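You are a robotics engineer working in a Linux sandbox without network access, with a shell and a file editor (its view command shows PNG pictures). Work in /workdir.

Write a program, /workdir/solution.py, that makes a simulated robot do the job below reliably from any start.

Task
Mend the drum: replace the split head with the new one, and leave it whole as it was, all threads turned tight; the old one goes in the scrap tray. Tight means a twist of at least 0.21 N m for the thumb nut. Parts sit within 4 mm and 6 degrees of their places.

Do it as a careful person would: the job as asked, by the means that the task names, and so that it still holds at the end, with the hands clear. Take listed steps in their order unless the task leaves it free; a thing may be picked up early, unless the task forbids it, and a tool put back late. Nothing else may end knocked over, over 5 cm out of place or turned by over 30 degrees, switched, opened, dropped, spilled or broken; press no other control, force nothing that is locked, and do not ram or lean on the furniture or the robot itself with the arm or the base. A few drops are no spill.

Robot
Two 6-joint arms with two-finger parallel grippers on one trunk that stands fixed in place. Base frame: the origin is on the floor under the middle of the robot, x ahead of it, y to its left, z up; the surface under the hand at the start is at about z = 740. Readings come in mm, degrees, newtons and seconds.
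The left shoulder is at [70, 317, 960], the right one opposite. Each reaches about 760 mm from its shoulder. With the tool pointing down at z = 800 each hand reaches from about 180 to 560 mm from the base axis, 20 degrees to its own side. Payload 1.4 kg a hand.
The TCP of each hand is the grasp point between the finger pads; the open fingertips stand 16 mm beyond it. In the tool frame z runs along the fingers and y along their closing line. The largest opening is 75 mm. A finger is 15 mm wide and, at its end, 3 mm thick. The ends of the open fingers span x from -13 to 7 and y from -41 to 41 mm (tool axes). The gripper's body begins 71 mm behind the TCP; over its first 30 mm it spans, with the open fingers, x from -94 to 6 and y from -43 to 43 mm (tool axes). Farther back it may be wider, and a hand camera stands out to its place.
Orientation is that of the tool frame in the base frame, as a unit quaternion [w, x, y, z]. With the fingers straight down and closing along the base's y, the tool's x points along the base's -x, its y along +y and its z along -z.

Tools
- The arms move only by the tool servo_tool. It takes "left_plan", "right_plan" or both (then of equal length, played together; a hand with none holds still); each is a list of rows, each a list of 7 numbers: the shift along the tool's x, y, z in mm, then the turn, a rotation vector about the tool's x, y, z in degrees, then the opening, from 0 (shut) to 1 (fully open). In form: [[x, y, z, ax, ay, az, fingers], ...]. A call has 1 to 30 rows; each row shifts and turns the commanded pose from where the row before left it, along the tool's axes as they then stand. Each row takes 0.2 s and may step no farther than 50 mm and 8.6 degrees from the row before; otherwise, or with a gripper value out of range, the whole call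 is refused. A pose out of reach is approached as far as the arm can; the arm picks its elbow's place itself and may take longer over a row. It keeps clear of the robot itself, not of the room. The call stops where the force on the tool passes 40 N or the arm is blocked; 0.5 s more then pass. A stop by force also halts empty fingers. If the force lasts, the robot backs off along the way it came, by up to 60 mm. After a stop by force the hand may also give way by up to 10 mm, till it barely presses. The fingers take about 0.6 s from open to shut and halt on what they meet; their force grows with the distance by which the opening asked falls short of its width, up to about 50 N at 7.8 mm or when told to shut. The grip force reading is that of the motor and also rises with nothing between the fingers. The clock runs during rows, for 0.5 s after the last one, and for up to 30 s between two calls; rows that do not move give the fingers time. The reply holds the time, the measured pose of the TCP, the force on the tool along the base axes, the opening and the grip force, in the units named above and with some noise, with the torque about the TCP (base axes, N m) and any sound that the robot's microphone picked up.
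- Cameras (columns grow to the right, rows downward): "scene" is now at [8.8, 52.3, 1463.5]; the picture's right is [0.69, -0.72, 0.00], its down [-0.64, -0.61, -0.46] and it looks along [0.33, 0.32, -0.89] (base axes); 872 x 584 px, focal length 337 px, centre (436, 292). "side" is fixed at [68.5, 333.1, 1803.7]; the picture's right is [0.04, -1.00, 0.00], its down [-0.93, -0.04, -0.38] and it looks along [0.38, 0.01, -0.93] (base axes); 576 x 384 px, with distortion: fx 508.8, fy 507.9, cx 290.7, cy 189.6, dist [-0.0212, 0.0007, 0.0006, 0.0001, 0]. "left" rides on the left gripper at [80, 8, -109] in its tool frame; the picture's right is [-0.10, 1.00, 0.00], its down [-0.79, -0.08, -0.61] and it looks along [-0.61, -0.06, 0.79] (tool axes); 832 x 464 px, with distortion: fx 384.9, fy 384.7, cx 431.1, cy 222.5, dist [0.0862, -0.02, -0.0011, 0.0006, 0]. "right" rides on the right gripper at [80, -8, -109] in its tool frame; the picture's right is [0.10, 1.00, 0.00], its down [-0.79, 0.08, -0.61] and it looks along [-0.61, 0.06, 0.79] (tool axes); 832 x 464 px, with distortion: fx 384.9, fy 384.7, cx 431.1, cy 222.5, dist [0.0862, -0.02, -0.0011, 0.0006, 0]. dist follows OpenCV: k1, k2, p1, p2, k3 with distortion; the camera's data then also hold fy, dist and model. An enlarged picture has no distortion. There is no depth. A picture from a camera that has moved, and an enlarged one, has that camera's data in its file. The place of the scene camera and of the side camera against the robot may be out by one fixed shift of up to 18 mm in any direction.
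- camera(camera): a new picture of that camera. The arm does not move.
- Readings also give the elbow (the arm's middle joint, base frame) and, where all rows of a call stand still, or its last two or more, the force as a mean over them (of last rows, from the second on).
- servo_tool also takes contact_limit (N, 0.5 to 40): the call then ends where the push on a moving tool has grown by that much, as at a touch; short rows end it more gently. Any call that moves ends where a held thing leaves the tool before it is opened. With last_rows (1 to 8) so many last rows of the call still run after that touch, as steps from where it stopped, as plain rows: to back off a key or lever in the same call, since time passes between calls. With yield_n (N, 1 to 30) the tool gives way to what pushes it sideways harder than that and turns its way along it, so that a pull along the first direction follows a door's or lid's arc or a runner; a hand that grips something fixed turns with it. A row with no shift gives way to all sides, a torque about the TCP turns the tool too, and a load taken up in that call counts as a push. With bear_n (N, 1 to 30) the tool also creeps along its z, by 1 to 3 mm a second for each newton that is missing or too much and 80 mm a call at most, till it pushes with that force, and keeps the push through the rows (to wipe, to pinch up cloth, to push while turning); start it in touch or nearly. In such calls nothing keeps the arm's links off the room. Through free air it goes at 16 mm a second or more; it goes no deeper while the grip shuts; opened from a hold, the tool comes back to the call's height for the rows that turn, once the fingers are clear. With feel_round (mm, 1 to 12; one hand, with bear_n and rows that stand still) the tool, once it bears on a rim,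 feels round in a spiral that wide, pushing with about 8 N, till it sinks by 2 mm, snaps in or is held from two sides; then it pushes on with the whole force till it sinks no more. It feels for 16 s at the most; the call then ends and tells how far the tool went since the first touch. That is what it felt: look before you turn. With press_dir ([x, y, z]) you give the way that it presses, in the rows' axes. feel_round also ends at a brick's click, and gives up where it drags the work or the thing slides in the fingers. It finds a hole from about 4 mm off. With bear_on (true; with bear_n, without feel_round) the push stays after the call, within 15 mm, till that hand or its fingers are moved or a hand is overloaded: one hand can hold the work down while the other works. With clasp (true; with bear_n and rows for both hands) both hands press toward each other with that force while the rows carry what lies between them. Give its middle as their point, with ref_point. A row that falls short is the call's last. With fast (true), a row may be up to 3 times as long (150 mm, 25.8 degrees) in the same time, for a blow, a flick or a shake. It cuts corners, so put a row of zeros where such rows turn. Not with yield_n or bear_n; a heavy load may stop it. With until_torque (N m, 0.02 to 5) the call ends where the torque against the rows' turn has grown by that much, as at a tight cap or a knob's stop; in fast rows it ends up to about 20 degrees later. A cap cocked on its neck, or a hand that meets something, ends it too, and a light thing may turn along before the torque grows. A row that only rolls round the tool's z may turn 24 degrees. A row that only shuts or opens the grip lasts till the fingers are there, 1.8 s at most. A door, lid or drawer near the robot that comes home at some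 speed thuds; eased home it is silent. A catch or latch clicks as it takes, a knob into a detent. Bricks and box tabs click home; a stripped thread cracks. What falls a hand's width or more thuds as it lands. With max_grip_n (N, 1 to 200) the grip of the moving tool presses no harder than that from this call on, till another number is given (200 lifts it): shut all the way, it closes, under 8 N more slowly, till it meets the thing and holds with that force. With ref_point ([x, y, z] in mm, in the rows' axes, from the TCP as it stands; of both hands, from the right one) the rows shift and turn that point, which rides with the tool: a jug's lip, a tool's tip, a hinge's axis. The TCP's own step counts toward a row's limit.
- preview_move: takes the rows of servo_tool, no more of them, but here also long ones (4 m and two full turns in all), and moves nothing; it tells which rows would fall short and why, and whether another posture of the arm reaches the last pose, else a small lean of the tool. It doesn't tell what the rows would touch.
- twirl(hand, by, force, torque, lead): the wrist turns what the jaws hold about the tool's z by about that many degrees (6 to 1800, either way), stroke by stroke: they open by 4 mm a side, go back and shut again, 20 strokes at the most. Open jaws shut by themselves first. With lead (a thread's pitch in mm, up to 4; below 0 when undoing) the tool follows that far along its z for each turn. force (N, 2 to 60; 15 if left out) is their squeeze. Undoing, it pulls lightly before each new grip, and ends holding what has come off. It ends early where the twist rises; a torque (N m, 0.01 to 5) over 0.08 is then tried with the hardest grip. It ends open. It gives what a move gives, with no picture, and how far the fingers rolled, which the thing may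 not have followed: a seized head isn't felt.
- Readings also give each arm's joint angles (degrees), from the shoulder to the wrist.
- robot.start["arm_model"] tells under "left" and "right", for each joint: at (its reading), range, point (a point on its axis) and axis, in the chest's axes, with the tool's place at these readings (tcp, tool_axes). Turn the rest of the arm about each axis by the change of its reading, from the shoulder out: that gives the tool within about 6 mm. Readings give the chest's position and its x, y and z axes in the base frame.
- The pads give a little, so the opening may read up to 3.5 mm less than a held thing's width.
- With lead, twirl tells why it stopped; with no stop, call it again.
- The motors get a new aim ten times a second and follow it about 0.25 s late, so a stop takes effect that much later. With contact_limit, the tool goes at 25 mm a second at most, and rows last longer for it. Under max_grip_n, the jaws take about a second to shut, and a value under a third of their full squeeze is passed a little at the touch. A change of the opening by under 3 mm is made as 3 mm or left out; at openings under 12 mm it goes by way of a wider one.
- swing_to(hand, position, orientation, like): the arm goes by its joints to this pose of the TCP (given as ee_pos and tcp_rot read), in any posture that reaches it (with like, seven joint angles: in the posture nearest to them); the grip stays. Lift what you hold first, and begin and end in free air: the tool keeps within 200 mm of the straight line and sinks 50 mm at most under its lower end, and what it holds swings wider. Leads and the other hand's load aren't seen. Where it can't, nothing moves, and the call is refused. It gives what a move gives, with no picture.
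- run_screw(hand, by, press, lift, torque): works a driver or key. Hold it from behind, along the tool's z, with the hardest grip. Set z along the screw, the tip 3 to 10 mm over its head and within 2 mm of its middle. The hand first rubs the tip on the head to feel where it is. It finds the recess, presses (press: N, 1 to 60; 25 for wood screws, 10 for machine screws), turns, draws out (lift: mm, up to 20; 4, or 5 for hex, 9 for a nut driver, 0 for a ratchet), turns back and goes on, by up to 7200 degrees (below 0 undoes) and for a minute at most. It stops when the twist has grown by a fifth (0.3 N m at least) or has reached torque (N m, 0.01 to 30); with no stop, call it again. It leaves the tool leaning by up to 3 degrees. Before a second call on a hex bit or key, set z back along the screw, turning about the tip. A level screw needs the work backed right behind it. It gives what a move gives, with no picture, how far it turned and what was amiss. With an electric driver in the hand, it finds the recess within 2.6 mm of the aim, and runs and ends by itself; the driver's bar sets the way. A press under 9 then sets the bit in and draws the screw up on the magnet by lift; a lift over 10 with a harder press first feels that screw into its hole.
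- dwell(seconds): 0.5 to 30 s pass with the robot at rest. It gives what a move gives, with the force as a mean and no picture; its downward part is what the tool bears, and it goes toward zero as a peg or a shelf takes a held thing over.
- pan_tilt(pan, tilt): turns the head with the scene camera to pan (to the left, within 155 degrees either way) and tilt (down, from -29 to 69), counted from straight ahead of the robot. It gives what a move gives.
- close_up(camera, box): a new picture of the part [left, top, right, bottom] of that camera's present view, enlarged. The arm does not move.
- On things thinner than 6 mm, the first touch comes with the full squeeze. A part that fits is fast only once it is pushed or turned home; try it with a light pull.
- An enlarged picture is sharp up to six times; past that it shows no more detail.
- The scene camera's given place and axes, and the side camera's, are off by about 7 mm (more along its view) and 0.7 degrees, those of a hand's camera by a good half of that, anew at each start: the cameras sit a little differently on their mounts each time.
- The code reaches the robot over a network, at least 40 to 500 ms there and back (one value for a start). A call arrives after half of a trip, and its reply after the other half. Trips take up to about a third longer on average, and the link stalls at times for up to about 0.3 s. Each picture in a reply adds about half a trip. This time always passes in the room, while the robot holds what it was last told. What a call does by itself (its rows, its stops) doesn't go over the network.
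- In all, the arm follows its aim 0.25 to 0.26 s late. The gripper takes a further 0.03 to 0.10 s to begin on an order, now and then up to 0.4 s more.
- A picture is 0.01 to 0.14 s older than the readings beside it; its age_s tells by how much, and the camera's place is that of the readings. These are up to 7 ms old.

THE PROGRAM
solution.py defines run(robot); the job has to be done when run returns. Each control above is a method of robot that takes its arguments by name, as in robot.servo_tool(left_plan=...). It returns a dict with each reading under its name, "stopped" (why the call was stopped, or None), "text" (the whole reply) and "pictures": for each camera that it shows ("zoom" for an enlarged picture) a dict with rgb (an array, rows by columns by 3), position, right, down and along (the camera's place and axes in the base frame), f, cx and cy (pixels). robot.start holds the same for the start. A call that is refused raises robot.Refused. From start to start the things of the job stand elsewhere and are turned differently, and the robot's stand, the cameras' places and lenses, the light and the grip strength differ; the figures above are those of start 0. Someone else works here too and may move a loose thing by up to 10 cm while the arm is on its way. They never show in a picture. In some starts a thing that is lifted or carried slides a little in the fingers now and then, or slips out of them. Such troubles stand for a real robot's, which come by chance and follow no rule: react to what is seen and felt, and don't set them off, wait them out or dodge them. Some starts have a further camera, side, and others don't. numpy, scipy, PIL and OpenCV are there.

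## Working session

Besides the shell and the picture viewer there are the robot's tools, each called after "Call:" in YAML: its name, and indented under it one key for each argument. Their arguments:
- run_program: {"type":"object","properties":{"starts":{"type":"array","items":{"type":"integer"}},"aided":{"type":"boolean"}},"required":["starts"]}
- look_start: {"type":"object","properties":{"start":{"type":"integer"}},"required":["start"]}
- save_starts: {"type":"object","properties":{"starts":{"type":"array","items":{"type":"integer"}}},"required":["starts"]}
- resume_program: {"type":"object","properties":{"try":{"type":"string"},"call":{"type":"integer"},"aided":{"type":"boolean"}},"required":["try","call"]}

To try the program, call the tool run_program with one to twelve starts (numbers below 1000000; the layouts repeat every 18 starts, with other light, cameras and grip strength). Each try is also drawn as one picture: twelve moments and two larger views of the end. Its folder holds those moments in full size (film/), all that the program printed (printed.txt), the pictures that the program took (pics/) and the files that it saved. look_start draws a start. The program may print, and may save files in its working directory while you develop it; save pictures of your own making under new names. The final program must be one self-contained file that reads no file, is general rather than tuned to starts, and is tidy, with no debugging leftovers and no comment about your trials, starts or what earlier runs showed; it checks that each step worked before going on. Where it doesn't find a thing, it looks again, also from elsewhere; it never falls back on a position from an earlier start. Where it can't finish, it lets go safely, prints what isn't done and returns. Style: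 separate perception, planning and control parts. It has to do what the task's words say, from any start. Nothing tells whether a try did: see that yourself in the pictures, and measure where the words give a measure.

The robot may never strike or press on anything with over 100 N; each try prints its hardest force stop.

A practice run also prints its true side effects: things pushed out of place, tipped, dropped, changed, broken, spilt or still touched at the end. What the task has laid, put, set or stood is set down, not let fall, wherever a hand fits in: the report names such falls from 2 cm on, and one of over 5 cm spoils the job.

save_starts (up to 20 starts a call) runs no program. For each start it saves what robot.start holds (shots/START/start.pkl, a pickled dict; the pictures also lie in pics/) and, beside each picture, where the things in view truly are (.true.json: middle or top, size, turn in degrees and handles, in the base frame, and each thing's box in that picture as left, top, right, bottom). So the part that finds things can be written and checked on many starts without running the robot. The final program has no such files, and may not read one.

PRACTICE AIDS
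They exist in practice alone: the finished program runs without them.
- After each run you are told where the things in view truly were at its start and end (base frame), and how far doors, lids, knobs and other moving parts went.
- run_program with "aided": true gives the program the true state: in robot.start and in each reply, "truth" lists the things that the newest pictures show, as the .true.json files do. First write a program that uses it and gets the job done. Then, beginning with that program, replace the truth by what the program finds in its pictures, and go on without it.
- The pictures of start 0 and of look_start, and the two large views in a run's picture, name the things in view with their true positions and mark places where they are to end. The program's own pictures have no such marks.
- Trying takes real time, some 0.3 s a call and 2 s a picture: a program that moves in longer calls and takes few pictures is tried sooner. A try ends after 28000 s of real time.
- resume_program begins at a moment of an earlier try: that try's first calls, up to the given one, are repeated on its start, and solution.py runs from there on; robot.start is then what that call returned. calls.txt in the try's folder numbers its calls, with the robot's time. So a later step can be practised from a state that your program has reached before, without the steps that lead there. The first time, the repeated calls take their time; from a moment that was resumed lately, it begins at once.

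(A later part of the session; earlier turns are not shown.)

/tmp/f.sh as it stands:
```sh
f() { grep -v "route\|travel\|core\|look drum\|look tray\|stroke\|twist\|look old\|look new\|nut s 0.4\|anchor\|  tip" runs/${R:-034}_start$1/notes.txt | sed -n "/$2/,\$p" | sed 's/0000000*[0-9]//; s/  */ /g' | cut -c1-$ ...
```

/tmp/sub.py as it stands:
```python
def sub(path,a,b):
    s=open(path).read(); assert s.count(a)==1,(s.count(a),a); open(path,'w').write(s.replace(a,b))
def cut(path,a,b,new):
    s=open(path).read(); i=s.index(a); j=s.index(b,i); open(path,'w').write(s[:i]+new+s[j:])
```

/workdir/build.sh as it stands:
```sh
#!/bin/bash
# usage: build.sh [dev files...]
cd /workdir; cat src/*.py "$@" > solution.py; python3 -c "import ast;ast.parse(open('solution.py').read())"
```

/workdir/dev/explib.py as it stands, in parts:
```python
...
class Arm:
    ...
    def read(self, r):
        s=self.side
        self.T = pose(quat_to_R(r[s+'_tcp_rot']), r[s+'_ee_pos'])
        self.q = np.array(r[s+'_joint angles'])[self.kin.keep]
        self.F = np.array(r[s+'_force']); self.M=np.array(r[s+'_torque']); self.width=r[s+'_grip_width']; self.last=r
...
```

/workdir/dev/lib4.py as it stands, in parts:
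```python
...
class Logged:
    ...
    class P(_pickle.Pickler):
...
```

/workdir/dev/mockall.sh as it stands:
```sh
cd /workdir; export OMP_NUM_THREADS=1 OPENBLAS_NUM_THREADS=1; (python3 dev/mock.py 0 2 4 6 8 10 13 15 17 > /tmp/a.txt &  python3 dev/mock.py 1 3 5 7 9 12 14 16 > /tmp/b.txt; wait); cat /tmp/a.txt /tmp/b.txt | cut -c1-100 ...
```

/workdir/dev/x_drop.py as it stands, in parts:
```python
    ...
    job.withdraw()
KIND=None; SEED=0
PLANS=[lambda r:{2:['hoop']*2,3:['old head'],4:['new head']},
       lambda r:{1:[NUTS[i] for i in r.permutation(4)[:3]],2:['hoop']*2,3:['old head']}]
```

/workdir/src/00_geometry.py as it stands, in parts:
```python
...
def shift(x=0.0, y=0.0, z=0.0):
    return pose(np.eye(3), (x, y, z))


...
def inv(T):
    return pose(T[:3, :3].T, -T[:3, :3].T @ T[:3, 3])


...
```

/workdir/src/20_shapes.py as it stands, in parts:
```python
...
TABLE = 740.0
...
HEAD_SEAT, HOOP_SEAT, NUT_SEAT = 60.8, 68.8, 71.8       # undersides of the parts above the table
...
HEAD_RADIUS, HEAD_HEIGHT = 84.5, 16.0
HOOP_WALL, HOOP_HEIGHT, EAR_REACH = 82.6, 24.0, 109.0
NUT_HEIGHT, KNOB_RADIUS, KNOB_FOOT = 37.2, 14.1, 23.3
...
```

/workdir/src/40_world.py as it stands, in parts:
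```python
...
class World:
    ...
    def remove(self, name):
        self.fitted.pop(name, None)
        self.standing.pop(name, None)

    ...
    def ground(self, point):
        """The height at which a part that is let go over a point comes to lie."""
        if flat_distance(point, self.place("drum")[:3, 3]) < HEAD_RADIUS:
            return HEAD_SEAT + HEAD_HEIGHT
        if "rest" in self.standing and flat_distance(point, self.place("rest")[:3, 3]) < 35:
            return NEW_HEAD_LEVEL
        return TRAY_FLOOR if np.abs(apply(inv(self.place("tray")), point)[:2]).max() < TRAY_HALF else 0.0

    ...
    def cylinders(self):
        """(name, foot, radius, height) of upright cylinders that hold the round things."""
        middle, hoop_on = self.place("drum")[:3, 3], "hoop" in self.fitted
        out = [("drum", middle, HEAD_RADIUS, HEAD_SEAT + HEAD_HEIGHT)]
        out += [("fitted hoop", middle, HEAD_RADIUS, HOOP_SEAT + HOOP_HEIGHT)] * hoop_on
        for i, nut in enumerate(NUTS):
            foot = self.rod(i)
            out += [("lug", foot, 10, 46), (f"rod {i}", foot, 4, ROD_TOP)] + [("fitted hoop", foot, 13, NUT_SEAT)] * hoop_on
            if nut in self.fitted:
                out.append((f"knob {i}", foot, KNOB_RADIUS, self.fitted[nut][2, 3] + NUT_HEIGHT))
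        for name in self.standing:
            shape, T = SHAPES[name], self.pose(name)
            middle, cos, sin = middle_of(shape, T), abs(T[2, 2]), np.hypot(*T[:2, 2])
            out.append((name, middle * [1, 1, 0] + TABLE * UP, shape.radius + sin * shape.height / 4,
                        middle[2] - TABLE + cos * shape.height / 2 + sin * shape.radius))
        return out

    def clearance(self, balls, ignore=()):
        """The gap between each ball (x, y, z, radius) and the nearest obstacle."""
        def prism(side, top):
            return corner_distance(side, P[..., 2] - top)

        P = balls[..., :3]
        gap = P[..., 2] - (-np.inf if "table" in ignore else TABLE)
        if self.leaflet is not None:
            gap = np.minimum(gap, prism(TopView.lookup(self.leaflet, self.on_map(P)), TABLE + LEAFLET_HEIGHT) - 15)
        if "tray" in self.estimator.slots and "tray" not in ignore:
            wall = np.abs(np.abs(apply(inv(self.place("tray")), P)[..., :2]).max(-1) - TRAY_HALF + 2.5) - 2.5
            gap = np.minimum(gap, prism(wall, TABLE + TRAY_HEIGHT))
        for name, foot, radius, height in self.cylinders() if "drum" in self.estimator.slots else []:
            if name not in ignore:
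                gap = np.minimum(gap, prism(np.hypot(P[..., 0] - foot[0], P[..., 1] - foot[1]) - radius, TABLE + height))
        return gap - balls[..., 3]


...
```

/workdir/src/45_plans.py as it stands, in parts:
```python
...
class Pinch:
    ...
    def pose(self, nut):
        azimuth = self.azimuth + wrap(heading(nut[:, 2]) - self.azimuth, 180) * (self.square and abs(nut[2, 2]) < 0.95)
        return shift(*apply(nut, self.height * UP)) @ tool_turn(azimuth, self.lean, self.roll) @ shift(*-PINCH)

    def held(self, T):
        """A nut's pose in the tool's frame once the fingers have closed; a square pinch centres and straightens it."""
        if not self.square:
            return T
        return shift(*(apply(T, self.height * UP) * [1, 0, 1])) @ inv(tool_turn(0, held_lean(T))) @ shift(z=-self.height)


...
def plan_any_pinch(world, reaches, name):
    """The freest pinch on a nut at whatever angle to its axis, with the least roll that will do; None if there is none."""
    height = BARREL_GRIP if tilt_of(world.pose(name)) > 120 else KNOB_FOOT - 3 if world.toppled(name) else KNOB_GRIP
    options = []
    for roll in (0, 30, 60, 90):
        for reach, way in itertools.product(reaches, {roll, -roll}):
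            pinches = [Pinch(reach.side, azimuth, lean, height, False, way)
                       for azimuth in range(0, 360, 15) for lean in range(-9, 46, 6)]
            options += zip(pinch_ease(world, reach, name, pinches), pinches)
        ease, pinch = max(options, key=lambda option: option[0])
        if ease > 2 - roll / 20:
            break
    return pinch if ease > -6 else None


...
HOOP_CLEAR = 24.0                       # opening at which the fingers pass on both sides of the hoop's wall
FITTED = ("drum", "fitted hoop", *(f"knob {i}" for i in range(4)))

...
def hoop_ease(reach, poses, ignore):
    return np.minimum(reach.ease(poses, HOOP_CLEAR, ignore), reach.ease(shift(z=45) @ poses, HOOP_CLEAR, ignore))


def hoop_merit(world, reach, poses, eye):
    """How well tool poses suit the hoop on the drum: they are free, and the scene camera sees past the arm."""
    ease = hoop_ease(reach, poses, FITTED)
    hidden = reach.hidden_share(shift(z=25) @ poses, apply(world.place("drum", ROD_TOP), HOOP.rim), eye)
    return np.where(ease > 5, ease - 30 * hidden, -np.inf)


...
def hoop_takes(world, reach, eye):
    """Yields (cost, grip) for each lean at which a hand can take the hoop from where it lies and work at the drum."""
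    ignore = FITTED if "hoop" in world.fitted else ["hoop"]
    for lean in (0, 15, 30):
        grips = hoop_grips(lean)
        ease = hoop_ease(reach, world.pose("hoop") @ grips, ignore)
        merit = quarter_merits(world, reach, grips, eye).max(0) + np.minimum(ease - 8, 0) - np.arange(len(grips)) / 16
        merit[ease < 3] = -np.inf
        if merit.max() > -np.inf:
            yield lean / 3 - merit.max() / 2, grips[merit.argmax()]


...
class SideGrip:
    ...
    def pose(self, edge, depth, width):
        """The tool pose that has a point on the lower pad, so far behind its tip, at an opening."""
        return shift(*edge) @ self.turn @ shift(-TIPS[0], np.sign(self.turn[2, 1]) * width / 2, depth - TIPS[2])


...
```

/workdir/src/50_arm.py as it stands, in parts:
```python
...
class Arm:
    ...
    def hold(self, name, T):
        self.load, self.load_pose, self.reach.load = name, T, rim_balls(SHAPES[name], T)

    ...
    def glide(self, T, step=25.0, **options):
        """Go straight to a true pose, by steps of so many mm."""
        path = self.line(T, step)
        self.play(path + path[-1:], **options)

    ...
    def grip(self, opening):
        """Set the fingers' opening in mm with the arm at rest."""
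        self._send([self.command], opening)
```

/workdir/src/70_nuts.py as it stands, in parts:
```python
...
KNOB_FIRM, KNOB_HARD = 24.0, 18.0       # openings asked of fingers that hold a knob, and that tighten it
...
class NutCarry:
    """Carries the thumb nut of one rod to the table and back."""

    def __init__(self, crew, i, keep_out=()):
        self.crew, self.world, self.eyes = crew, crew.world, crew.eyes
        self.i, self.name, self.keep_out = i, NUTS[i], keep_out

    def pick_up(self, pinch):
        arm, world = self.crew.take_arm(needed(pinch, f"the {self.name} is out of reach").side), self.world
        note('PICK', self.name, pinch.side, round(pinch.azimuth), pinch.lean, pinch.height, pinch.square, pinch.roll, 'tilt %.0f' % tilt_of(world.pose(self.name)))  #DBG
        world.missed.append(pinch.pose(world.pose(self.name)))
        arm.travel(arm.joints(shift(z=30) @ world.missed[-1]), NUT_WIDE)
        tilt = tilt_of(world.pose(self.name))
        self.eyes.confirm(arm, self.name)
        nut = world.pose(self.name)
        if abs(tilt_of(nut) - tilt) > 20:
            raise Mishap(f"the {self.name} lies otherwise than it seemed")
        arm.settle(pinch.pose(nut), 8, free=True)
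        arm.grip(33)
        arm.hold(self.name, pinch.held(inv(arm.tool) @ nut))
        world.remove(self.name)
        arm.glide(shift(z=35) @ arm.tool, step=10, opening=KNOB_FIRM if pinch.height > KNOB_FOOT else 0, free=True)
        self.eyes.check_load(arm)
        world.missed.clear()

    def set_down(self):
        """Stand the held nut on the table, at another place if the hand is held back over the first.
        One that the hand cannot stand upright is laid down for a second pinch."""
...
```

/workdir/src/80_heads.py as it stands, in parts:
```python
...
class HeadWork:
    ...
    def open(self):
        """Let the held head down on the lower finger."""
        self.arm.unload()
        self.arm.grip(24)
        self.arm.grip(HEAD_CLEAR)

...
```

```bash
cd /workdir && cat > /tmp/e4.py <<'EOF'
exec(open('/tmp/sub.py').read())
sub('src/45_plans.py','    ease = hoop_ease(reach, poses, FITTED)\n','    ease = hoop_ease(reach, poses, (*FITTED, "hoop"))\n')
sub('src/45_plans.py','''    ignore = FITTED if "hoop" in world.fitted else ["hoop"]
''','''    ignore = ("hoop", *FITTED) if world.ground(world.pose("hoop")[:3, 3]) > HEAD_SEAT else ("hoop",)
''')
sub('src/45_plans.py','for lean in range(-9, 46, 6)]','for lean in range(-9, 76, 6)]')
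sub('src/40_world.py','''                gap = np.minimum(gap, prism(np.hypot(P[..., 0] - foot[0], P[..., 1] - foot[1]) - radius, TABLE + height))
''','''                side = np.hypot(P[..., 0] - foot[0], P[..., 1] - foot[1]) - radius
                gap = np.minimum(gap, prism(np.abs(side + 2) - 2 if name == "hoop's wall" else side, TABLE + height))
''')
sub('src/40_world.py','''[("fitted hoop", middle, HEAD_RADIUS, HOOP_SEAT + HOOP_HEIGHT)]''','''[("hoop's wall", middle, HEAD_RADIUS, HOOP_SEAT + HOOP_HEIGHT)]''')
sub('src/40_world.py','''[("fitted hoop", foot, 13, NUT_SEAT)]''','''[("ear", foot, 13, NUT_SEAT)]''')
sub('src/45_plans.py','''FITTED = ("drum", "fitted hoop",''','''FITTED = ("drum", "hoop's wall", "ear",''')
sub('src/70_nuts.py','''        arm.grip(33)
        arm.hold(self.name, pinch.held(inv(arm.tool) @ nut))
        world.remove(self.name)
        arm.glide(shift(z=35) @ arm.tool, step=10, opening=KNOB_FIRM if pinch.height > KNOB_FOOT else 0, free=True)
''','''        arm.hold(self.name, pinch.held(inv(arm.tool) @ nut))
        world.remove(self.name)
        for opening in self.CLOSING:
            arm.grip(opening)
            if arm.width > opening + 3:
                break
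        arm.glide(shift(z=35) @ arm.tool, step=10, free=True)
''')
sub('src/70_nuts.py','''    """Carries the thumb nut of one rod to the table and back."""
''','''    """Carries the thumb nut of one rod to the table and back."""

    CLOSING = (33, 28.5, KNOB_FIRM, 19.5, 15, 8)    # the fingers shut by steps, so that the nut cannot shoot out
''')
EOF
python3 /tmp/e4.py && grep -n "fitted hoop" src/* dev/mock.py; grep -n "width" dev/mock.py | cut -c1-220; grep -h " held .*nut" runs/03[345]*/notes.txt | grep -o " w [0-9.]*" | sort | uniq -c | sort -k3 -n | tr '\n' ';'
```

```text
20:        s.r=dict(s.r); s.r[side+'_ee_pos']=T[:3,3]; s.r[side+'_tcp_rot']=Rotation.from_matrix(T[:3,:3]).as_quat(scalar_first=True); s.r[side+'_grip_width']=(28 if 0.23<rows[-1][6]<0.25 else rows[-1][6]*75+(4 if rows[-
      2  w 11.8;      2  w 11.9;      3  w 12.0;      5  w 12.2;      4  w 12.3;     11  w 12.4;      8  w 12.5;      7  w 12.6;      1  w 27.5;     23  w 27.6;     63  w 27.7;    118  w 27.8;    150  w 27.9;     86  w 28.0;    105  w 28.1;     19  w 28.2;     11  w 28.3;      2  w 29.1;      2  w 29.5;      2  w 30.0;
```

```bash
cd /workdir && python3 - <<'EOF'
exec(open('/tmp/sub.py').read())
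sub('dev/x_drop.py',"KIND=None; SEED=0","KIND=0; SEED=1")
sub('dev/x_drop.py',"{2:['hoop']*2,3:['old head'],4:['new head']},","{2:['hoop']*2,3:['old head'],4:['new head'],5:['hoop']},")
EOF
bash build.sh dev/lib4.py dev/x_drop.py; (timeout 280 python3 dev/mc_nut.py 4 6 7 > /tmp/a.txt 2>&1 & timeout 280 bash dev/mockall.sh 2>&1 | cut -c1-110 | head -20; wait; cut -c1-200 /tmp/a.txt)
```

```text
6: s1 l2 l3 u3
7: s1 l3 l3 u2
```

Call:
run_program:
  starts: [132,133,134,135,136,137,138,139,140,141,142,143]
  aided: true

```text
start 132: the program ran to its end; ended at 1203 s after 650 calls; force stops 0; side effects: none; picture: runs/036_start132/film.png
truly, at the start (base frame, mm): new head middle [684.0, 114.0, 779.0], turned -110.0 degrees; drum hoop middle [417.0, -64.0, 821.0], turned -135.0 degrees; thumb nut middle [417.0, -163.0, 831.0], turned -135.0 degrees; thumb nut middle [516.0, -64.0, 831.0], turned -135.0 degrees; thumb nut middle [417.0, 35.0, 831.0], turned -135.0 degrees; thumb nut middle [318.0, -64.0, 831.0], turned -135.0 degrees; split head middle [417.0, -64.0, 809.0], turned -135.0 degrees; scrap tray top [245.0, -366.0, 744.0], turned -126.0 degrees; small drum shell middle [417.0, -64.0, 783.0], turned -135.0 degrees; scrap tray middle [245.0, -366.0, 755.0], turned -126.0 degrees
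truly, at the end (base frame, mm): new head middle [684.0, 114.0, 779.0], turned -110.0 degrees; drum hoop middle [523.0, -18.0, 796.0], turned -152.0 degrees; thumb nut middle [370.0, -215.0, 758.0], turned 172.0 degrees; thumb nut middle [604.0, -75.0, 758.0], turned -116.0 degrees; thumb nut middle [476.0, 83.0, 758.0], turned -126.0 degrees; thumb nut middle [299.0, -170.0, 758.0], turned -101.0 degrees; split head middle [419.0, -63.0, 809.0], turned -154.0 degrees; scrap tray top [245.0, -366.0, 744.0], turned -126.0 degrees; scrap tray middle [245.0, -366.0, 755.0], turned -126.0 degrees
FAILED 0 2 the hoop is not found any more

start 133: the program ran to its end; ended at 1139 s after 629 calls; force stops 0; side effects: none; picture: runs/036_start133/film.png
truly, at the start (base frame, mm): new head middle [754.0, 116.0, 779.0], turned -96.0 degrees; drum hoop middle [417.0, 7.0, 821.0], turned -135.0 degrees; thumb nut middle [417.0, -92.0, 831.0], turned -135.0 degrees; thumb nut middle [516.0, 7.0, 831.0], turned -135.0 degrees; thumb nut middle [417.0, 106.0, 831.0], turned -135.0 degrees; thumb nut middle [318.0, 7.0, 831.0], turned -135.0 degrees; split head middle [417.0, 7.0, 809.0], turned -135.0 degrees; scrap tray top [287.0, -236.0, 744.0], turned -141.0 degrees; scrap tray middle [287.0, -236.0, 755.0], turned -141.0 degrees; small drum shell middle [417.0, 7.0, 783.0], turned -135.0 degrees; leaflet middle [659.0, -284.0, 873.0], turned -136.0 degrees
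truly, at the end (base frame, mm): new head middle [796.0, 78.0, 773.0], turned -96.0 degrees; drum hoop middle [350.0, -542.0, 752.0], turned -136.0 degrees; thumb nut middle [514.0, -137.0, 758.0], turned -93.0 degrees; thumb nut middle [662.0, 352.0, 758.0], turned -76.0 degrees; thumb nut middle [395.0, 172.0, 758.0], turned -50.0 degrees; thumb nut middle [287.0, -39.0, 758.0], turned -172.0 degrees; split head middle [283.0, -258.0, 752.0], turned -177.0 degrees; scrap tray top [287.0, -236.0, 744.0], turned -141.0 degrees; scrap tray middle [287.0, -236.0, 755.0], turned -141.0 degrees
FAILED 0 4 the new head lies where no finger gets under it

start 134: the program ran to its end; ended at 1251 s after 744 calls; force stops 0; side effects: none; picture: runs/036_start134/film.png
truly, at the start (base frame, mm): new head middle [646.0, 101.0, 779.0], turned -155.0 degrees; drum hoop middle [417.0, 7.0, 821.0], turned -135.0 degrees; thumb nut middle [417.0, -92.0, 831.0], turned -135.0 degrees; thumb nut middle [516.0, 7.0, 831.0], turned -135.0 degrees; thumb nut middle [417.0, 106.0, 831.0], turned -135.0 degrees; thumb nut middle [318.0, 7.0, 831.0], turned -135.0 degrees; split head middle [417.0, 7.0, 809.0], turned -135.0 degrees; scrap tray top [273.0, -304.0, 744.0], turned -126.0 degrees; small drum shell middle [417.0, 7.0, 783.0], turned -135.0 degrees; scrap tray middle [273.0, -304.0, 755.0], turned -126.0 degrees
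truly, at the end (base frame, mm): new head middle [665.0, 87.0, 779.0], turned -155.0 degrees; drum hoop middle [652.0, 304.0, 752.0], turned -105.0 degrees; thumb nut middle [403.0, -164.0, 758.0], turned -173.0 degrees; thumb nut middle [477.0, -152.0, 758.0], turned -106.0 degrees; thumb nut middle [486.0, 136.0, 758.0], turned -80.0 degrees; thumb nut middle [325.0, -117.0, 758.0], turned 128.0 degrees; split head middle [272.0, -337.0, 752.0], turned -170.0 degrees; scrap tray top [273.0, -304.0, 744.0], turned -126.0 degrees; scrap tray middle [273.0, -304.0, 755.0], turned -126.0 degrees
FAILED 0 4 no arm can carry the new head from the rest to the drum

start 135: the program ran to its end; ended at 1390 s after 691 calls; force stops 0; side effects: none; picture: runs/036_start135/film.png
truly, at the start (base frame, mm): new head middle [655.0, 129.0, 779.0], turned -139.0 degrees; drum hoop middle [417.0, 7.0, 821.0], turned -135.0 degrees; thumb nut middle [417.0, -92.0, 831.0], turned -135.0 degrees; thumb nut middle [516.0, 7.0, 831.0], turned -135.0 degrees; thumb nut middle [417.0, 106.0, 831.0], turned -135.0 degrees; thumb nut middle [318.0, 7.0, 831.0], turned -135.0 degrees; split head middle [417.0, 7.0, 809.0], turned -135.0 degrees; scrap tray top [264.0, -261.0, 744.0], turned -105.0 degrees; small drum shell middle [417.0, 7.0, 783.0], turned -135.0 degrees; scrap tray middle [264.0, -261.0, 755.0], turned -105.0 degrees; leaflet middle [674.0, -283.0, 873.0], turned -131.0 degrees
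truly, at the end (base frame, mm): new head middle [655.0, 129.0, 779.0], turned -139.0 degrees; drum hoop middle [374.0, 27.0, 811.0], turned -136.0 degrees; thumb nut middle [507.0, -144.0, 758.0], turned -47.0 degrees; thumb nut middle [505.0, 119.0, 758.0], turned 175.0 degrees; thumb nut middle [307.0, -84.0, 758.0], turned 145.0 degrees; thumb nut middle [459.0, 166.0, 758.0], turned -107.0 degrees; split head middle [420.0, 7.0, 809.0], turned -141.0 degrees; scrap tray top [264.0, -261.0, 744.0], turned -105.0 degrees; scrap tray middle [264.0, -261.0, 755.0], turned -105.0 degrees
FAILED 0 2 the fingers did not get round what they should grip

start 136: the program ran to its end; ended at 946 s after 525 calls; force stops 0; side effects: wd hoop is still touched; picture: runs/036_start136/film.png
truly, at the start (base frame, mm): new head middle [698.0, 212.0, 779.0], turned -156.0 degrees; drum hoop middle [417.0, 7.0, 821.0], turned -135.0 degrees; thumb nut middle [417.0, -92.0, 831.0], turned -135.0 degrees; thumb nut middle [516.0, 7.0, 831.0], turned -135.0 degrees; thumb nut middle [417.0, 106.0, 831.0], turned -135.0 degrees; thumb nut middle [318.0, 7.0, 831.0], turned -135.0 degrees; split head middle [417.0, 7.0, 809.0], turned -135.0 degrees; scrap tray top [242.0, -243.0, 744.0], turned -149.0 degrees; small drum shell middle [417.0, 7.0, 783.0], turned -135.0 degrees; scrap tray middle [242.0, -243.0, 755.0], turned -149.0 degrees; leaflet middle [717.0, -242.0, 873.0], turned -140.0 degrees
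truly, at the end (base frame, mm): new head middle [698.0, 212.0, 779.0], turned -156.0 degrees; drum hoop middle [386.0, 17.0, 928.0], turned -142.0 degrees; thumb nut middle [451.0, -184.0, 758.0], turned -155.0 degrees; thumb nut middle [571.0, 88.0, 758.0], turned -151.0 degrees; thumb nut middle [497.0, 138.0, 758.0], turned -101.0 degrees; thumb nut middle [331.0, -90.0, 758.0], turned 131.0 degrees; split head middle [420.0, 7.0, 809.0], turned -142.0 degrees; scrap tray top [242.0, -243.0, 744.0], turned -149.0 degrees; small drum shell middle [419.0, 7.0, 783.0], turned -140.0 degrees; scrap tray middle [242.0, -243.0, 755.0], turned -149.0 degrees
FAILED 0 2 there is no place for the hoop
While withdrawing: there is no place for the hoop
While withdrawing: there is no place for the hoop
While withdrawing: there is no place for the hoop

start 137: the program ran to its end; ended at 935 s after 507 calls; force stops 0; side effects: wd hoop is still touched; picture: runs/036_start137/film.png
truly, at the start (base frame, mm): new head middle [694.0, 165.0, 779.0], turned -107.0 degrees; drum hoop middle [417.0, 7.0, 821.0], turned -135.0 degrees; thumb nut middle [417.0, -92.0, 831.0], turned -135.0 degrees; thumb nut middle [516.0, 7.0, 831.0], turned -135.0 degrees; thumb nut middle [417.0, 106.0, 831.0], turned -135.0 degrees; thumb nut middle [318.0, 7.0, 831.0], turned -135.0 degrees; split head middle [417.0, 7.0, 809.0], turned -135.0 degrees; scrap tray top [313.0, -302.0, 744.0], turned -128.0 degrees; scrap tray middle [313.0, -302.0, 755.0], turned -128.0 degrees; small drum shell middle [417.0, 7.0, 783.0], turned -135.0 degrees
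truly, at the end (base frame, mm): new head middle [694.0, 165.0, 779.0], turned -107.0 degrees; drum hoop middle [432.0, 23.0, 867.0], turned -138.0 degrees; thumb nut middle [500.0, -151.0, 758.0], turned -76.0 degrees; thumb nut middle [610.0, 18.0, 758.0], turned -129.0 degrees; thumb nut middle [512.0, 149.0, 758.0], turned -128.0 degrees; thumb nut middle [348.0, -115.0, 758.0], turned 134.0 degrees; split head middle [416.0, 9.0, 809.0], turned -138.0 degrees; scrap tray top [313.0, -302.0, 744.0], turned -128.0 degrees; small drum shell middle [417.0, 9.0, 783.0], turned -137.0 degrees; leaflet middle [753.0, -225.0, 873.0], turned -139.0 degrees; scrap tray middle [313.0, -302.0, 755.0], turned -128.0 degrees
FAILED 0 2 there is no place for the hoop
While withdrawing: there is no place for the hoop
While withdrawing: there is no place for the hoop
While withdrawing: there is no place for the hoop

start 138: the program ran to its end; ended at 1041 s after 542 calls; force stops 0; side effects: wd hoop is still touched; picture: runs/036_start138/film.png
truly, at the start (base frame, mm): new head middle [703.0, 87.0, 779.0], turned -151.0 degrees; drum hoop middle [417.0, 7.0, 821.0], turned -135.0 degrees; thumb nut middle [417.0, -92.0, 831.0], turned -135.0 degrees; thumb nut middle [516.0, 7.0, 831.0], turned -135.0 degrees; thumb nut middle [417.0, 106.0, 831.0], turned -135.0 degrees; thumb nut middle [318.0, 7.0, 831.0], turned -135.0 degrees; split head middle [417.0, 7.0, 809.0], turned -135.0 degrees; scrap tray top [247.0, -248.0, 744.0], turned -139.0 degrees; scrap tray middle [247.0, -248.0, 755.0], turned -139.0 degrees; small drum shell middle [417.0, 7.0, 783.0], turned -135.0 degrees; leaflet middle [592.0, -331.0, 873.0], turned -134.0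 degrees
truly, at the end (base frame, mm): new head middle [703.0, 87.0, 779.0], turned -151.0 degrees; drum hoop middle [355.0, -35.0, 966.0], turned -131.0 degrees; thumb nut middle [485.0, -154.0, 758.0], turned -103.0 degrees; thumb nut middle [549.0, 72.0, 758.0], turned -160.0 degrees; thumb nut middle [476.0, 156.0, 758.0], turned -110.0 degrees; thumb nut middle [329.0, -105.0, 758.0], turned 134.0 degrees; split head middle [415.0, 5.0, 809.0], turned -135.0 degrees; scrap tray top [247.0, -248.0, 744.0], turned -139.0 degrees; small drum shell middle [415.0, 3.0, 783.0], turned -135.0 degrees; scrap tray middle [247.0, -248.0, 755.0], turned -139.0 degrees; leaflet middle [592.0, -331.0, 873.0], turned -134.0 degrees
FAILED 0 2 there is no place for the hoop
While withdrawing: there is no place for the hoop
While withdrawing: there is no place for the hoop
While withdrawing: there is no place for the hoop

start 139: the program ran to its end; ended at 1161 s after 631 calls; force stops 0; side effects: none; picture: runs/036_start139/film.png
truly, at the start (base frame, mm): new head middle [722.0, 194.0, 779.0], turned -140.0 degrees; drum hoop middle [417.0, 7.0, 821.0], turned -135.0 degrees; thumb nut middle [417.0, -92.0, 831.0], turned -135.0 degrees; thumb nut middle [516.0, 7.0, 831.0], turned -135.0 degrees; thumb nut middle [417.0, 106.0, 831.0], turned -135.0 degrees; thumb nut middle [318.0, 7.0, 831.0], turned -135.0 degrees; split head middle [417.0, 7.0, 809.0], turned -135.0 degrees; scrap tray top [225.0, -284.0, 744.0], turned -132.0 degrees; scrap tray middle [225.0, -284.0, 755.0], turned -132.0 degrees; small drum shell middle [417.0, 7.0, 783.0], turned -135.0 degrees
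truly, at the end (base frame, mm): new head middle [768.0, 155.0, 772.0], turned -141.0 degrees; drum hoop middle [408.0, -512.0, 752.0], turned 35.0 degrees; thumb nut middle [482.0, -171.0, 758.0], turned -153.0 degrees; thumb nut middle [607.0, 19.0, 758.0], turned -139.0 degrees; thumb nut middle [329.0, -121.0, 758.0], turned 137.0 degrees; thumb nut middle [281.0, -63.0, 758.0], turned -147.0 degrees; split head middle [228.0, -314.0, 752.0], turned 178.0 degrees; scrap tray top [225.0, -284.0, 744.0], turned -132.0 degrees; scrap tray middle [225.0, -284.0, 755.0], turned -132.0 degrees
FAILED 0 4 the new head lies where no finger gets under it

start 140: the program ran to its end; ended at 1020 s after 534 calls; force stops 0; side effects: wd hoop is still touched; picture: runs/036_start140/film.png
truly, at the start (base frame, mm): new head middle [648.0, 164.0, 779.0], turned -116.0 degrees; drum hoop middle [417.0, 7.0, 821.0], turned -135.0 degrees; thumb nut middle [417.0, -92.0, 831.0], turned -135.0 degrees; thumb nut middle [516.0, 7.0, 831.0], turned -135.0 degrees; thumb nut middle [417.0, 106.0, 831.0], turned -135.0 degrees; thumb nut middle [318.0, 7.0, 831.0], turned -135.0 degrees; split head middle [417.0, 7.0, 809.0], turned -135.0 degrees; scrap tray top [327.0, -246.0, 744.0], turned -127.0 degrees; scrap tray middle [327.0, -246.0, 755.0], turned -127.0 degrees; small drum shell middle [417.0, 7.0, 783.0], turned -135.0 degrees; leaflet middle [609.0, -318.0, 873.0], turned -136.0 degrees
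truly, at the end (base frame, mm): new head middle [648.0, 164.0, 779.0], turned -116.0 degrees; drum hoop middle [319.0, 6.0, 940.0], turned -131.0 degrees; thumb nut middle [505.0, -149.0, 758.0], turned -76.0 degrees; thumb nut middle [603.0, 34.0, 758.0], turned -149.0 degrees; thumb nut middle [489.0, 154.0, 758.0], turned -101.0 degrees; thumb nut middle [266.0, -49.0, 758.0], turned -127.0 degrees; split head middle [419.0, 4.0, 809.0], turned -142.0 degrees; scrap tray top [327.0, -246.0, 744.0], turned -127.0 degrees; small drum shell middle [418.0, 6.0, 783.0], turned -141.0 degrees; scrap tray middle [327.0, -246.0, 755.0], turned -127.0 degrees; leaflet middle [609.0, -318.0, 873.0], turned -136.0 degrees
FAILED 0 2 there is no place for the hoop
While withdrawing: there is no place for the hoop
While withdrawing: there is no place for the hoop
While withdrawing: there is no place for the hoop

start 141: the program ran to its end; ended at 1265 s after 682 calls; force stops 0; side effects: none; picture: runs/036_start141/film.png
truly, at the start (base frame, mm): new head middle [669.0, 97.0, 779.0], turned -127.0 degrees; drum hoop middle [417.0, 7.0, 821.0], turned -135.0 degrees; thumb nut middle [417.0, -92.0, 831.0], turned -135.0 degrees; thumb nut middle [516.0, 7.0, 831.0], turned -135.0 degrees; thumb nut middle [417.0, 106.0, 831.0], turned -135.0 degrees; thumb nut middle [318.0, 7.0, 831.0], turned -135.0 degrees; split head middle [417.0, 7.0, 809.0], turned -135.0 degrees; scrap tray top [249.0, -262.0, 744.0], turned -125.0 degrees; scrap tray middle [249.0, -262.0, 755.0], turned -125.0 degrees; small drum shell middle [417.0, 7.0, 783.0], turned -135.0 degrees
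truly, at the end (base frame, mm): new head middle [684.0, 44.0, 773.0], turned -148.0 degrees; drum hoop middle [667.0, 329.0, 752.0], turned -85.0 degrees; thumb nut middle [492.0, -151.0, 758.0], turned -131.0 degrees; thumb nut middle [591.0, -18.0, 758.0], turned -131.0 degrees; thumb nut middle [609.0, 184.0, 758.0], turned -71.0 degrees; thumb nut middle [341.0, -114.0, 758.0], turned 133.0 degrees; split head middle [239.0, -286.0, 752.0], turned 156.0 degrees; scrap tray top [249.0, -262.0, 744.0], turned -125.0 degrees; scrap tray middle [249.0, -262.0, 755.0], turned -125.0 degrees
FAILED 0 4 the new head lies where no finger gets under it

start 142: the program ran to its end; ended at 1329 s after 729 calls; force stops 0; side effects: none; picture: runs/036_start142/film.png
truly, at the start (base frame, mm): new head middle [711.0, 149.0, 779.0], turned -158.0 degrees; drum hoop middle [417.0, 7.0, 821.0], turned -135.0 degrees; thumb nut middle [417.0, -92.0, 831.0], turned -135.0 degrees; thumb nut middle [516.0, 7.0, 831.0], turned -135.0 degrees; thumb nut middle [417.0, 106.0, 831.0], turned -135.0 degrees; thumb nut middle [318.0, 7.0, 831.0], turned -135.0 degrees; split head middle [417.0, 7.0, 809.0], turned -135.0 degrees; scrap tray top [313.0, -261.0, 744.0], turned -133.0 degrees; small drum shell middle [417.0, 7.0, 783.0], turned -135.0 degrees; scrap tray middle [313.0, -261.0, 755.0], turned -133.0 degrees; leaflet middle [668.0, -308.0, 873.0], turned -133.0 degrees
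truly, at the end (base frame, mm): new head middle [424.0, 8.0, 809.0], turned -172.0 degrees; drum hoop middle [422.0, 8.0, 821.0], turned -47.0 degrees; thumb nut middle [509.0, -138.0, 758.0], turned -173.0 degrees; thumb nut middle [596.0, 31.0, 758.0], turned -131.0 degrees; thumb nut middle [294.0, -54.0, 758.0], turned 161.0 degrees; thumb nut middle [365.0, -102.0, 758.0], turned 135.0 degrees; split head middle [318.0, -231.0, 752.0], turned -122.0 degrees; scrap tray top [313.0, -261.0, 744.0], turned -133.0 degrees; scrap tray middle [313.0, -261.0, 755.0], turned -133.0 degrees
ok 0

start 143: the program ran to its end; ended at 1078 s after 606 calls; force stops 0; side effects: none; picture: runs/036_start143/film.png
truly, at the start (base frame, mm): new head middle [685.0, 50.0, 779.0], turned -103.0 degrees; drum hoop middle [382.0, -99.0, 821.0], turned -135.0 degrees; thumb nut middle [382.0, -198.0, 831.0], turned -135.0 degrees; thumb nut middle [481.0, -99.0, 831.0], turned -135.0 degrees; thumb nut middle [382.0, 0.0, 831.0], turned -135.0 degrees; thumb nut middle [283.0, -99.0, 831.0], turned -135.0 degrees; split head middle [382.0, -99.0, 809.0], turned -135.0 degrees; scrap tray top [230.0, -413.0, 744.0], turned -140.0 degrees; small drum shell middle [382.0, -99.0, 783.0], turned -135.0 degrees; scrap tray middle [230.0, -413.0, 755.0], turned -140.0 degrees; leaflet middle [689.0, -321.0, 873.0], turned -136.0 degrees
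truly, at the end (base frame, mm): new head middle [671.0, -4.0, 773.0], turned -105.0 degrees; drum hoop middle [481.0, 88.0, 752.0], turned 53.0 degrees; thumb nut middle [384.0, -328.0, 758.0], turned -156.0 degrees; thumb nut middle [550.0, -177.0, 758.0], turned -94.0 degrees; thumb nut middle [314.0, 22.0, 758.0], turned -71.0 degrees; thumb nut middle [480.0, -245.0, 758.0], turned -113.0 degrees; split head middle [252.0, -398.0, 752.0], turned -145.0 degrees; scrap tray top [230.0, -413.0, 744.0], turned -140.0 degrees; scrap tray middle [230.0, -413.0, 755.0], turned -140.0 degrees
FAILED 0 4 the new head lies where no finger gets under it
```

```bash
cd /workdir && . /tmp/f.sh; export R=036; for s in 136 137 138 140; do echo "== $s"; grep "hoop options" runs/036_start$s/notes.txt | tail -1 | cut -c1-150; f $s "DROP hoop" 400 140 | grep "DROP\|fallen\|fitted\|hoop take\|held\|MISHAP" | grep -v purpose | awk '/no place/{n++} n<2' | tail -7 | cut -c1-140; done; for s in 132 135; do echo "== $s"; f $s "DROP hoop" 600 140 | grep "DROP\|fallen\|hoop take\|held\|MISHAP\|settle\|hoist" | grep -v purpose | awk '/settle/{c++; if(c>1)next} !/settle/{c=0} 1' | head -34 | cut -c1-130; done
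```

```text
== 136
  hoop options [(45, 'r', array([ 400., -474.])), (47, 'r', array([ 400., -474.])), (52, 'r', array([ 400., -474.]))]
 fitted hoop 499 sup 0.64 n 572 [-10.7 -12.5 13.69 -2.57 2.51 -2.59]
 fallen hoop # 500 sup 0.64 n 572 sur 0 est [416.8 -4.2 834.9] tilt 4 toward 39 true [408, -4, 835] -143 4
 fallen hoop # 501 sup 0.63 n 572 sur 0 est [416.9 -4.2 834.7] tilt 4 toward 39 true [408, -4, 835] -143 4
 hoop take [(0, 'l'), (-2, 'l'), (3, 'l'), (1, 'r'), (2, 'r'), (7, 'r')]
 fallen hoop # 504 sup 0.63 n 231 sur 0 est [416. -4.4 834.3] tilt 3 toward 39 true [408, -4, 835] -143 4
 held hoop # 507 sup 0.57 n 159 moved [-1.4 -0.1 -0.2 0.4 0.3 -0.5] tilt 4.4 w 3.2 est [413.2 1.6 871.7] true [403, 1, 872] -142 4
MISHAP # 507 needed < remove_hoop | there is no place for the hoop
== 137
  hoop options [(13, 'l', array([688., 366.])), (59, 'r', array([ 484., -486.]))]
 fitted hoop 486 sup 0.34 n 569 [ 6.66 5.23 0.55 -1.63 -0.49 -0.8 ]
 fallen hoop # 487 sup 0.50 n 575 sur 0 est [417.1 16.1 837.7] tilt 9 toward 166 true [429, 16, 834] -140 3
 fallen hoop # 488 sup 0.39 n 581 sur 0 est [411. 15.4 846.4] tilt 7 toward 173 true [429, 16, 834] -140 3
 hoop take [(-1, 'l'), (2, 'l'), (7, 'l'), (1, 'r'), (0, 'r'), (3, 'r')]
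 fallen hoop # 492 sup 0.43 n 337 sur 9 est [422.3 12.7 832.2] tilt 4 toward 157 true [429, 16, 834] -140 3
 held hoop # 495 sup 0.46 n 201 moved [-1.2 -0. -0.3 -0.4 -0.7 -0.7] tilt 4.3 w 2.2 est [424.3 15.9 872.8] true [427, 18, 873] -138 4
MISHAP # 495 needed < remove_hoop | there is no place for the hoop
== 138
  hoop options [(9, 'l', array([652., 330.]))]
 fallen hoop # 514 sup 0.42 n 456 sur 0 est [384.7 -10.2 801. ] tilt 36 toward -119 true [369, -16, 809] -135 36
 fallen hoop # 515 sup 0.39 n 461 sur 0 est [384.5 -10.5 801. ] tilt 37 toward -119 true [369, -16, 809] -135 36
 hoop take [(3, 'l'), (2, 'l'), (7, 'l'), (-3, 'r'), (2, 'r'), (8, 'r')]
 fallen hoop # 518 sup 0.21 n 226 sur 8 est [395. -9.4 798.3] tilt 38 toward -139 true [369, -16, 809] -135 36
 fallen hoop # 519 sup 0.29 n 367 sur 7 est [386.1 -9.3 795.5] tilt 37 toward -141 true [369, -16, 809] -135 36
 held hoop # 524 sup 0.34 n 172 moved [-3.1 0.1 -3.8 -0.4 22.1 2.2] tilt 35.5 w 3.1 est [377. -11.8 934.6] true [369, -19, 935] -131 35
MISHAP # 524 needed < remove_hoop | there is no place for the hoop
== 140
  hoop options [(-2, 'l', array([688., 354.])), (51, 'r', array([ 304., -546.]))]
 fitted hoop 502 sup 0.26 n 494 [-1.09 7.56 -4.91 -0.11 4.76 -0.03]
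 fallen hoop # 506 sup 0.47 n 638 sur 0 est [360. 8.8 808.8] tilt 35 toward -176 true [359, 14, 809] -136 32
 fallen hoop # 507 sup 0.39 n 644 sur 0 est [360.5 8.7 808.5] tilt 35 toward -176 true [359, 14, 809] -136 32
 hoop take [(-3, 'l'), (2, 'l'), (7, 'l'), (-3, 'r'), (3, 'r'), (8, 'r')]
 fallen hoop # 511 sup 0.59 n 233 sur 2 est [359.4 8.7 807.8] tilt 32 toward 172 true [359, 14, 809] -136 32
 held hoop # 516 sup 0.63 n 159 moved [-4.5 -0.1 -0.8 0.1 0.9 -1.7] tilt 31.3 w 2.7 est [350.3 3.2 927.6] true [348, 7, 926] -130 31
MISHAP # 516 needed < remove_hoop | there is no place for the hoop
== 132
DROP hoop [-0.74 2.08 8.95]
 fallen hoop # 429 sup 0.60 n 570 sur 0 est [420.7 -67.1 838.3] tilt 2 toward 92 true [425, -63, 838] -139 2
 fallen hoop # 430 sup 0.59 n 570 sur 2 est [420.7 -67.1 838.4] tilt 2 toward 89 true [425, -63, 838] -139 2
 hoop take [(-3, 'l'), (0, 'l'), (3, 'l'), (-7, 'r'), (-2, 'r'), (3, 'r')]
 fallen hoop # 433 sup 0.58 n 262 sur 0 est [419.9 -67. 839.6] tilt 3 toward 89 true [425, -63, 838] -139 2
 settle miss [-0.76 0.15 -0.86] lead [0 0 0]
 hoist short 1.8998153810482563
 held hoop # 436 sup 0.41 n 166 moved [ 0.4 0.5 1.2 -0.4 -2.2 3.9] tilt 3.1 w 2.1 est [426. -65.2 875.2] true [436, -61, 874] -145
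DROP hoop [-2.15 1.01 14.94]
 fallen hoop # 459 sup 0.34 n 581 sur 0 est [401. -66. 815.] tilt 5 toward -158 true [472, -40, 805] -157 39
 fallen hoop # 460 sup 0.29 n 579 sur 0 est [396.5 -65.4 822.7] tilt 2 toward -176 true [472, -40, 805] -157 39
 fallen hoop # 461 sup 0.37 n 672 sur 0 est [313.3 312.6 807.3] tilt 31 toward -145 true [472, -40, 805] -157 39
 fallen hoop # 463 sup 0.26 n 662 sur 0 est [326.6 371.9 798.9] tilt 28 toward -126 true [472, -40, 805] -157 39
 fallen hoop # 466 sup 0.54 n 137 sur 0 est [420.4 -60.4 778. ] tilt 14 toward -17 true [472, -40, 805] -157 39
 fallen hoop # 467 sup 0.45 n 143 sur 0 est [420.3 -61.2 778.7] tilt 12 toward -10 true [472, -40, 805] -157 39
 hoop take [(-3, 'l'), (4, 'l'), (3, 'l'), (-3, 'r'), (-2, 'r'), (3, 'r')]
 fallen hoop # 473 sup 0.52 n 45 sur 5 est [413.3 -69.9 783.3] tilt 10 toward -33 true [478, -37, 807] -143 33
 fallen hoop # 475 sup 0.34 n 160 sur 4 est [420.9 -67.4 789.8] tilt 10 toward -19 true [478, -37, 807] -143 33
 settle miss [ -6.51 5.66 -19.04] lead [0 0 0]
 fallen hoop # 498 sup 0.26 n 244 sur 0 est [421.8 -67.7 789.7] tilt 9 toward -21 true [478, -37, 805] -140 35
 hoop take [(-3, 'l'), (4, 'l'), (3, 'l'), (-6, 'r'), (-2, 'r'), (3, 'r')]
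 fallen hoop # 501 sup 0.23 n 107 sur 1 est [420.3 -69.3 789.5] tilt 9 toward -7 true [518, -24, 798] -148 31
 fallen hoop # 502 sup 0.27 n 277 sur 2 est [412.3 -69.7 785.7] tilt 10 toward -13 true [518, -24, 798] -148 31
MISHAP # 502 confirm < enter < take < take_hoop < remove_hoop | the hoop is not seen where it was
 fallen hoop # 526 sup 0.39 n 335 sur 2 est [408.8 -70.6 789.4] tilt 11 toward -7 true [519, -23, 798] -149 31
 fallen hoop # 527 sup 0.29 n 323 sur 0 est [409.9 -71.2 790.3] tilt 10 toward 3 true [519, -23, 798] -149 31
 fallen hoop # 528 sup 0.39 n 672 sur 1 est [322.5 321. 794.6] tilt 27 toward -129 true [519, -23, 798] -149 31
 fallen hoop # 530 sup 0.27 n 546 sur 0 est [322.5 353.4 821. ] tilt 41 toward 45 true [519, -23, 798] -149 31
 fallen hoop # 533 sup 0.34 n 238 sur 0 est [412.7 -75.7 778.8] tilt 11 toward 96 true [519, -23, 798] -149 31
 fallen hoop # 534 sup 0.36 n 240 sur 0 est [413.5 -74. 776.2] tilt 9 toward 99 true [519, -23, 798] -149 31
 hoop take [(5, 'l'), (4, 'l'), (7, 'l'), (-3, 'r'), (2, 'r'), (6, 'r')]
 fallen hoop # 537 sup 0.35 n 86 sur 6 est [422.8 -80.6 785.4] tilt 11 toward 80 true [519, -22, 798] -149 31
 fallen hoop # 539 sup 0.33 n 136 sur 5 est [407.9 -72.4 776.2] tilt 9 toward 32 true [519, -22, 798] -149 31
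 settle miss [ -0.1 0.63 -38.5 ] lead [0 0 0]
== 135
DROP hoop [-9.79 -1.33 -9.52]
 fallen hoop # 468 sup 0.46 n 589 sur 0 est [382.1 11. 793.5] tilt 21 toward 171 true [371, 17, 811] -130 34
 fallen hoop # 469 sup 0.42 n 548 sur 0 est [382. 11.9 793.5] tilt 20 toward -162 true [371, 17, 811] -130 34
 hoop take [(-3, 'l'), (2, 'l'), (7, 'l'), (-3, 'r'), (2, 'r'), (7, 'r')]
 fallen hoop # 473 sup 0.40 n 139 sur 7 est [386.1 5.9 779.7] tilt 19 toward 175 true [371, 17, 811] -130 34
 fallen hoop # 474 sup 0.52 n 260 sur 0 est [382.6 11.9 791.8] tilt 20 toward -161 true [371, 17, 811] -130 34
 settle miss [ 1.22 -3.45 -9.65] lead [0 0 0]
 fallen hoop # 499 sup 0.42 n 556 sur 0 est [383.7 12.4 793.2] tilt 21 toward -162 true [373, 18, 811] -131 34
 hoop take [(-2, 'l'), (2, 'l'), (7, 'l'), (-3, 'r'), (2, 'r'), (7, 'r')]
 fallen hoop # 503 sup 0.32 n 148 sur 6 est [389.4 3.3 781.7] tilt 20 toward -178 true [373, 18, 811] -131 34
 fallen hoop # 504 sup 0.52 n 257 sur 0 est [384.3 12.5 791.6] tilt 21 toward -162 true [373, 18, 811] -131 34
 settle miss [ 1.88 -4.39 -8.4 ] lead [0 0 0]
 fallen hoop # 529 sup 0.42 n 556 sur 0 est [383.5 11.8 793.2] tilt 21 toward -162 true [373, 18, 811] -132 34
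 hoop take [(-2, 'l'), (2, 'l'), (7, 'l'), (-3, 'r'), (2, 'r'), (7, 'r')]
 fallen hoop # 533 sup 0.23 n 153 sur 6 est [389. 0.8 785.8] tilt 23 toward -177 true [373, 18, 811] -132 34
 fallen hoop # 534 sup 0.51 n 258 sur 0 est [384.1 11.9 791.4] tilt 21 toward -162 true [373, 18, 811] -132 34
 settle miss [ 1.17 -0.81 -9.16] lead [0 0 0]
 fallen hoop # 559 sup 0.41 n 555 sur 0 est [383.3 12.3 793. ] tilt 21 toward -161 true [372, 18, 811] -132 34
 hoop take [(-2, 'l'), (2, 'l'), (7, 'l'), (-3, 'r'), (2, 'r'), (7, 'r')]
 fallen hoop # 563 sup 0.35 n 96 sur 12 est [384.5 3.7 771.1] tilt 18 toward -180 true [372, 18, 811] -132 34
 fallen hoop # 564 sup 0.51 n 257 sur 0 est [384. 12.5 791. ] tilt 21 toward -161 true [372, 18, 811] -132 34
 settle miss [ 0.32 -2.94 -8.39] lead [0 0 0]
 fallen hoop # 589 sup 0.41 n 556 sur 0 est [383.4 13.2 792.8] tilt 22 toward -160 true [372, 19, 811] -133 34
 hoop take [(-2, 'l'), (2, 'l'), (7, 'l'), (-3, 'r'), (2, 'r'), (7, 'r')]
 fallen hoop # 593 sup 0.32 n 147 sur 6 est [386.6 6.3 780.5] tilt 21 toward 178 true [372, 19, 811] -133 34
 settle miss [ 1.92 -7.1 -22.95] lead [0 0 0]
 fallen hoop # 618 sup 0.29 n 595 sur 15 est [378.2 22. 786.2] tilt 33 toward 176 true [373, 27, 811] -138 34
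 hoop take [(-2, 'l'), (2, 'l'), (7, 'l'), (-2, 'r'), (2, 'r'), (7, 'r')]
 fallen hoop # 622 sup 0.43 n 94 sur 1 est [384.8 3.9 776.3] tilt 19 toward 175 true [373, 27, 811] -138 34
 fallen hoop # 623 sup 0.40 n 231 sur 13 est [380.6 20.6 797.8] tilt 27 toward 165 true [373, 27, 811] -138 34
 settle miss [ 2.63 2.83 -8.28] lead [0 0 0]
 fallen hoop # 648 sup 0.37 n 633 sur 1 est [382.9 20.5 796.7] tilt 30 toward 166 true [375, 27, 811] -136 35
 hoop take [(-3, 'l'), (2, 'l'), (7, 'l'), (-3, 'r'), (2, 'r'), (7, 'r')]
 fallen hoop # 652 sup 0.32 n 266 sur 1 est [380.2 24.8 795.1] tilt 34 toward 163 true [375, 27, 811] -136 35
```

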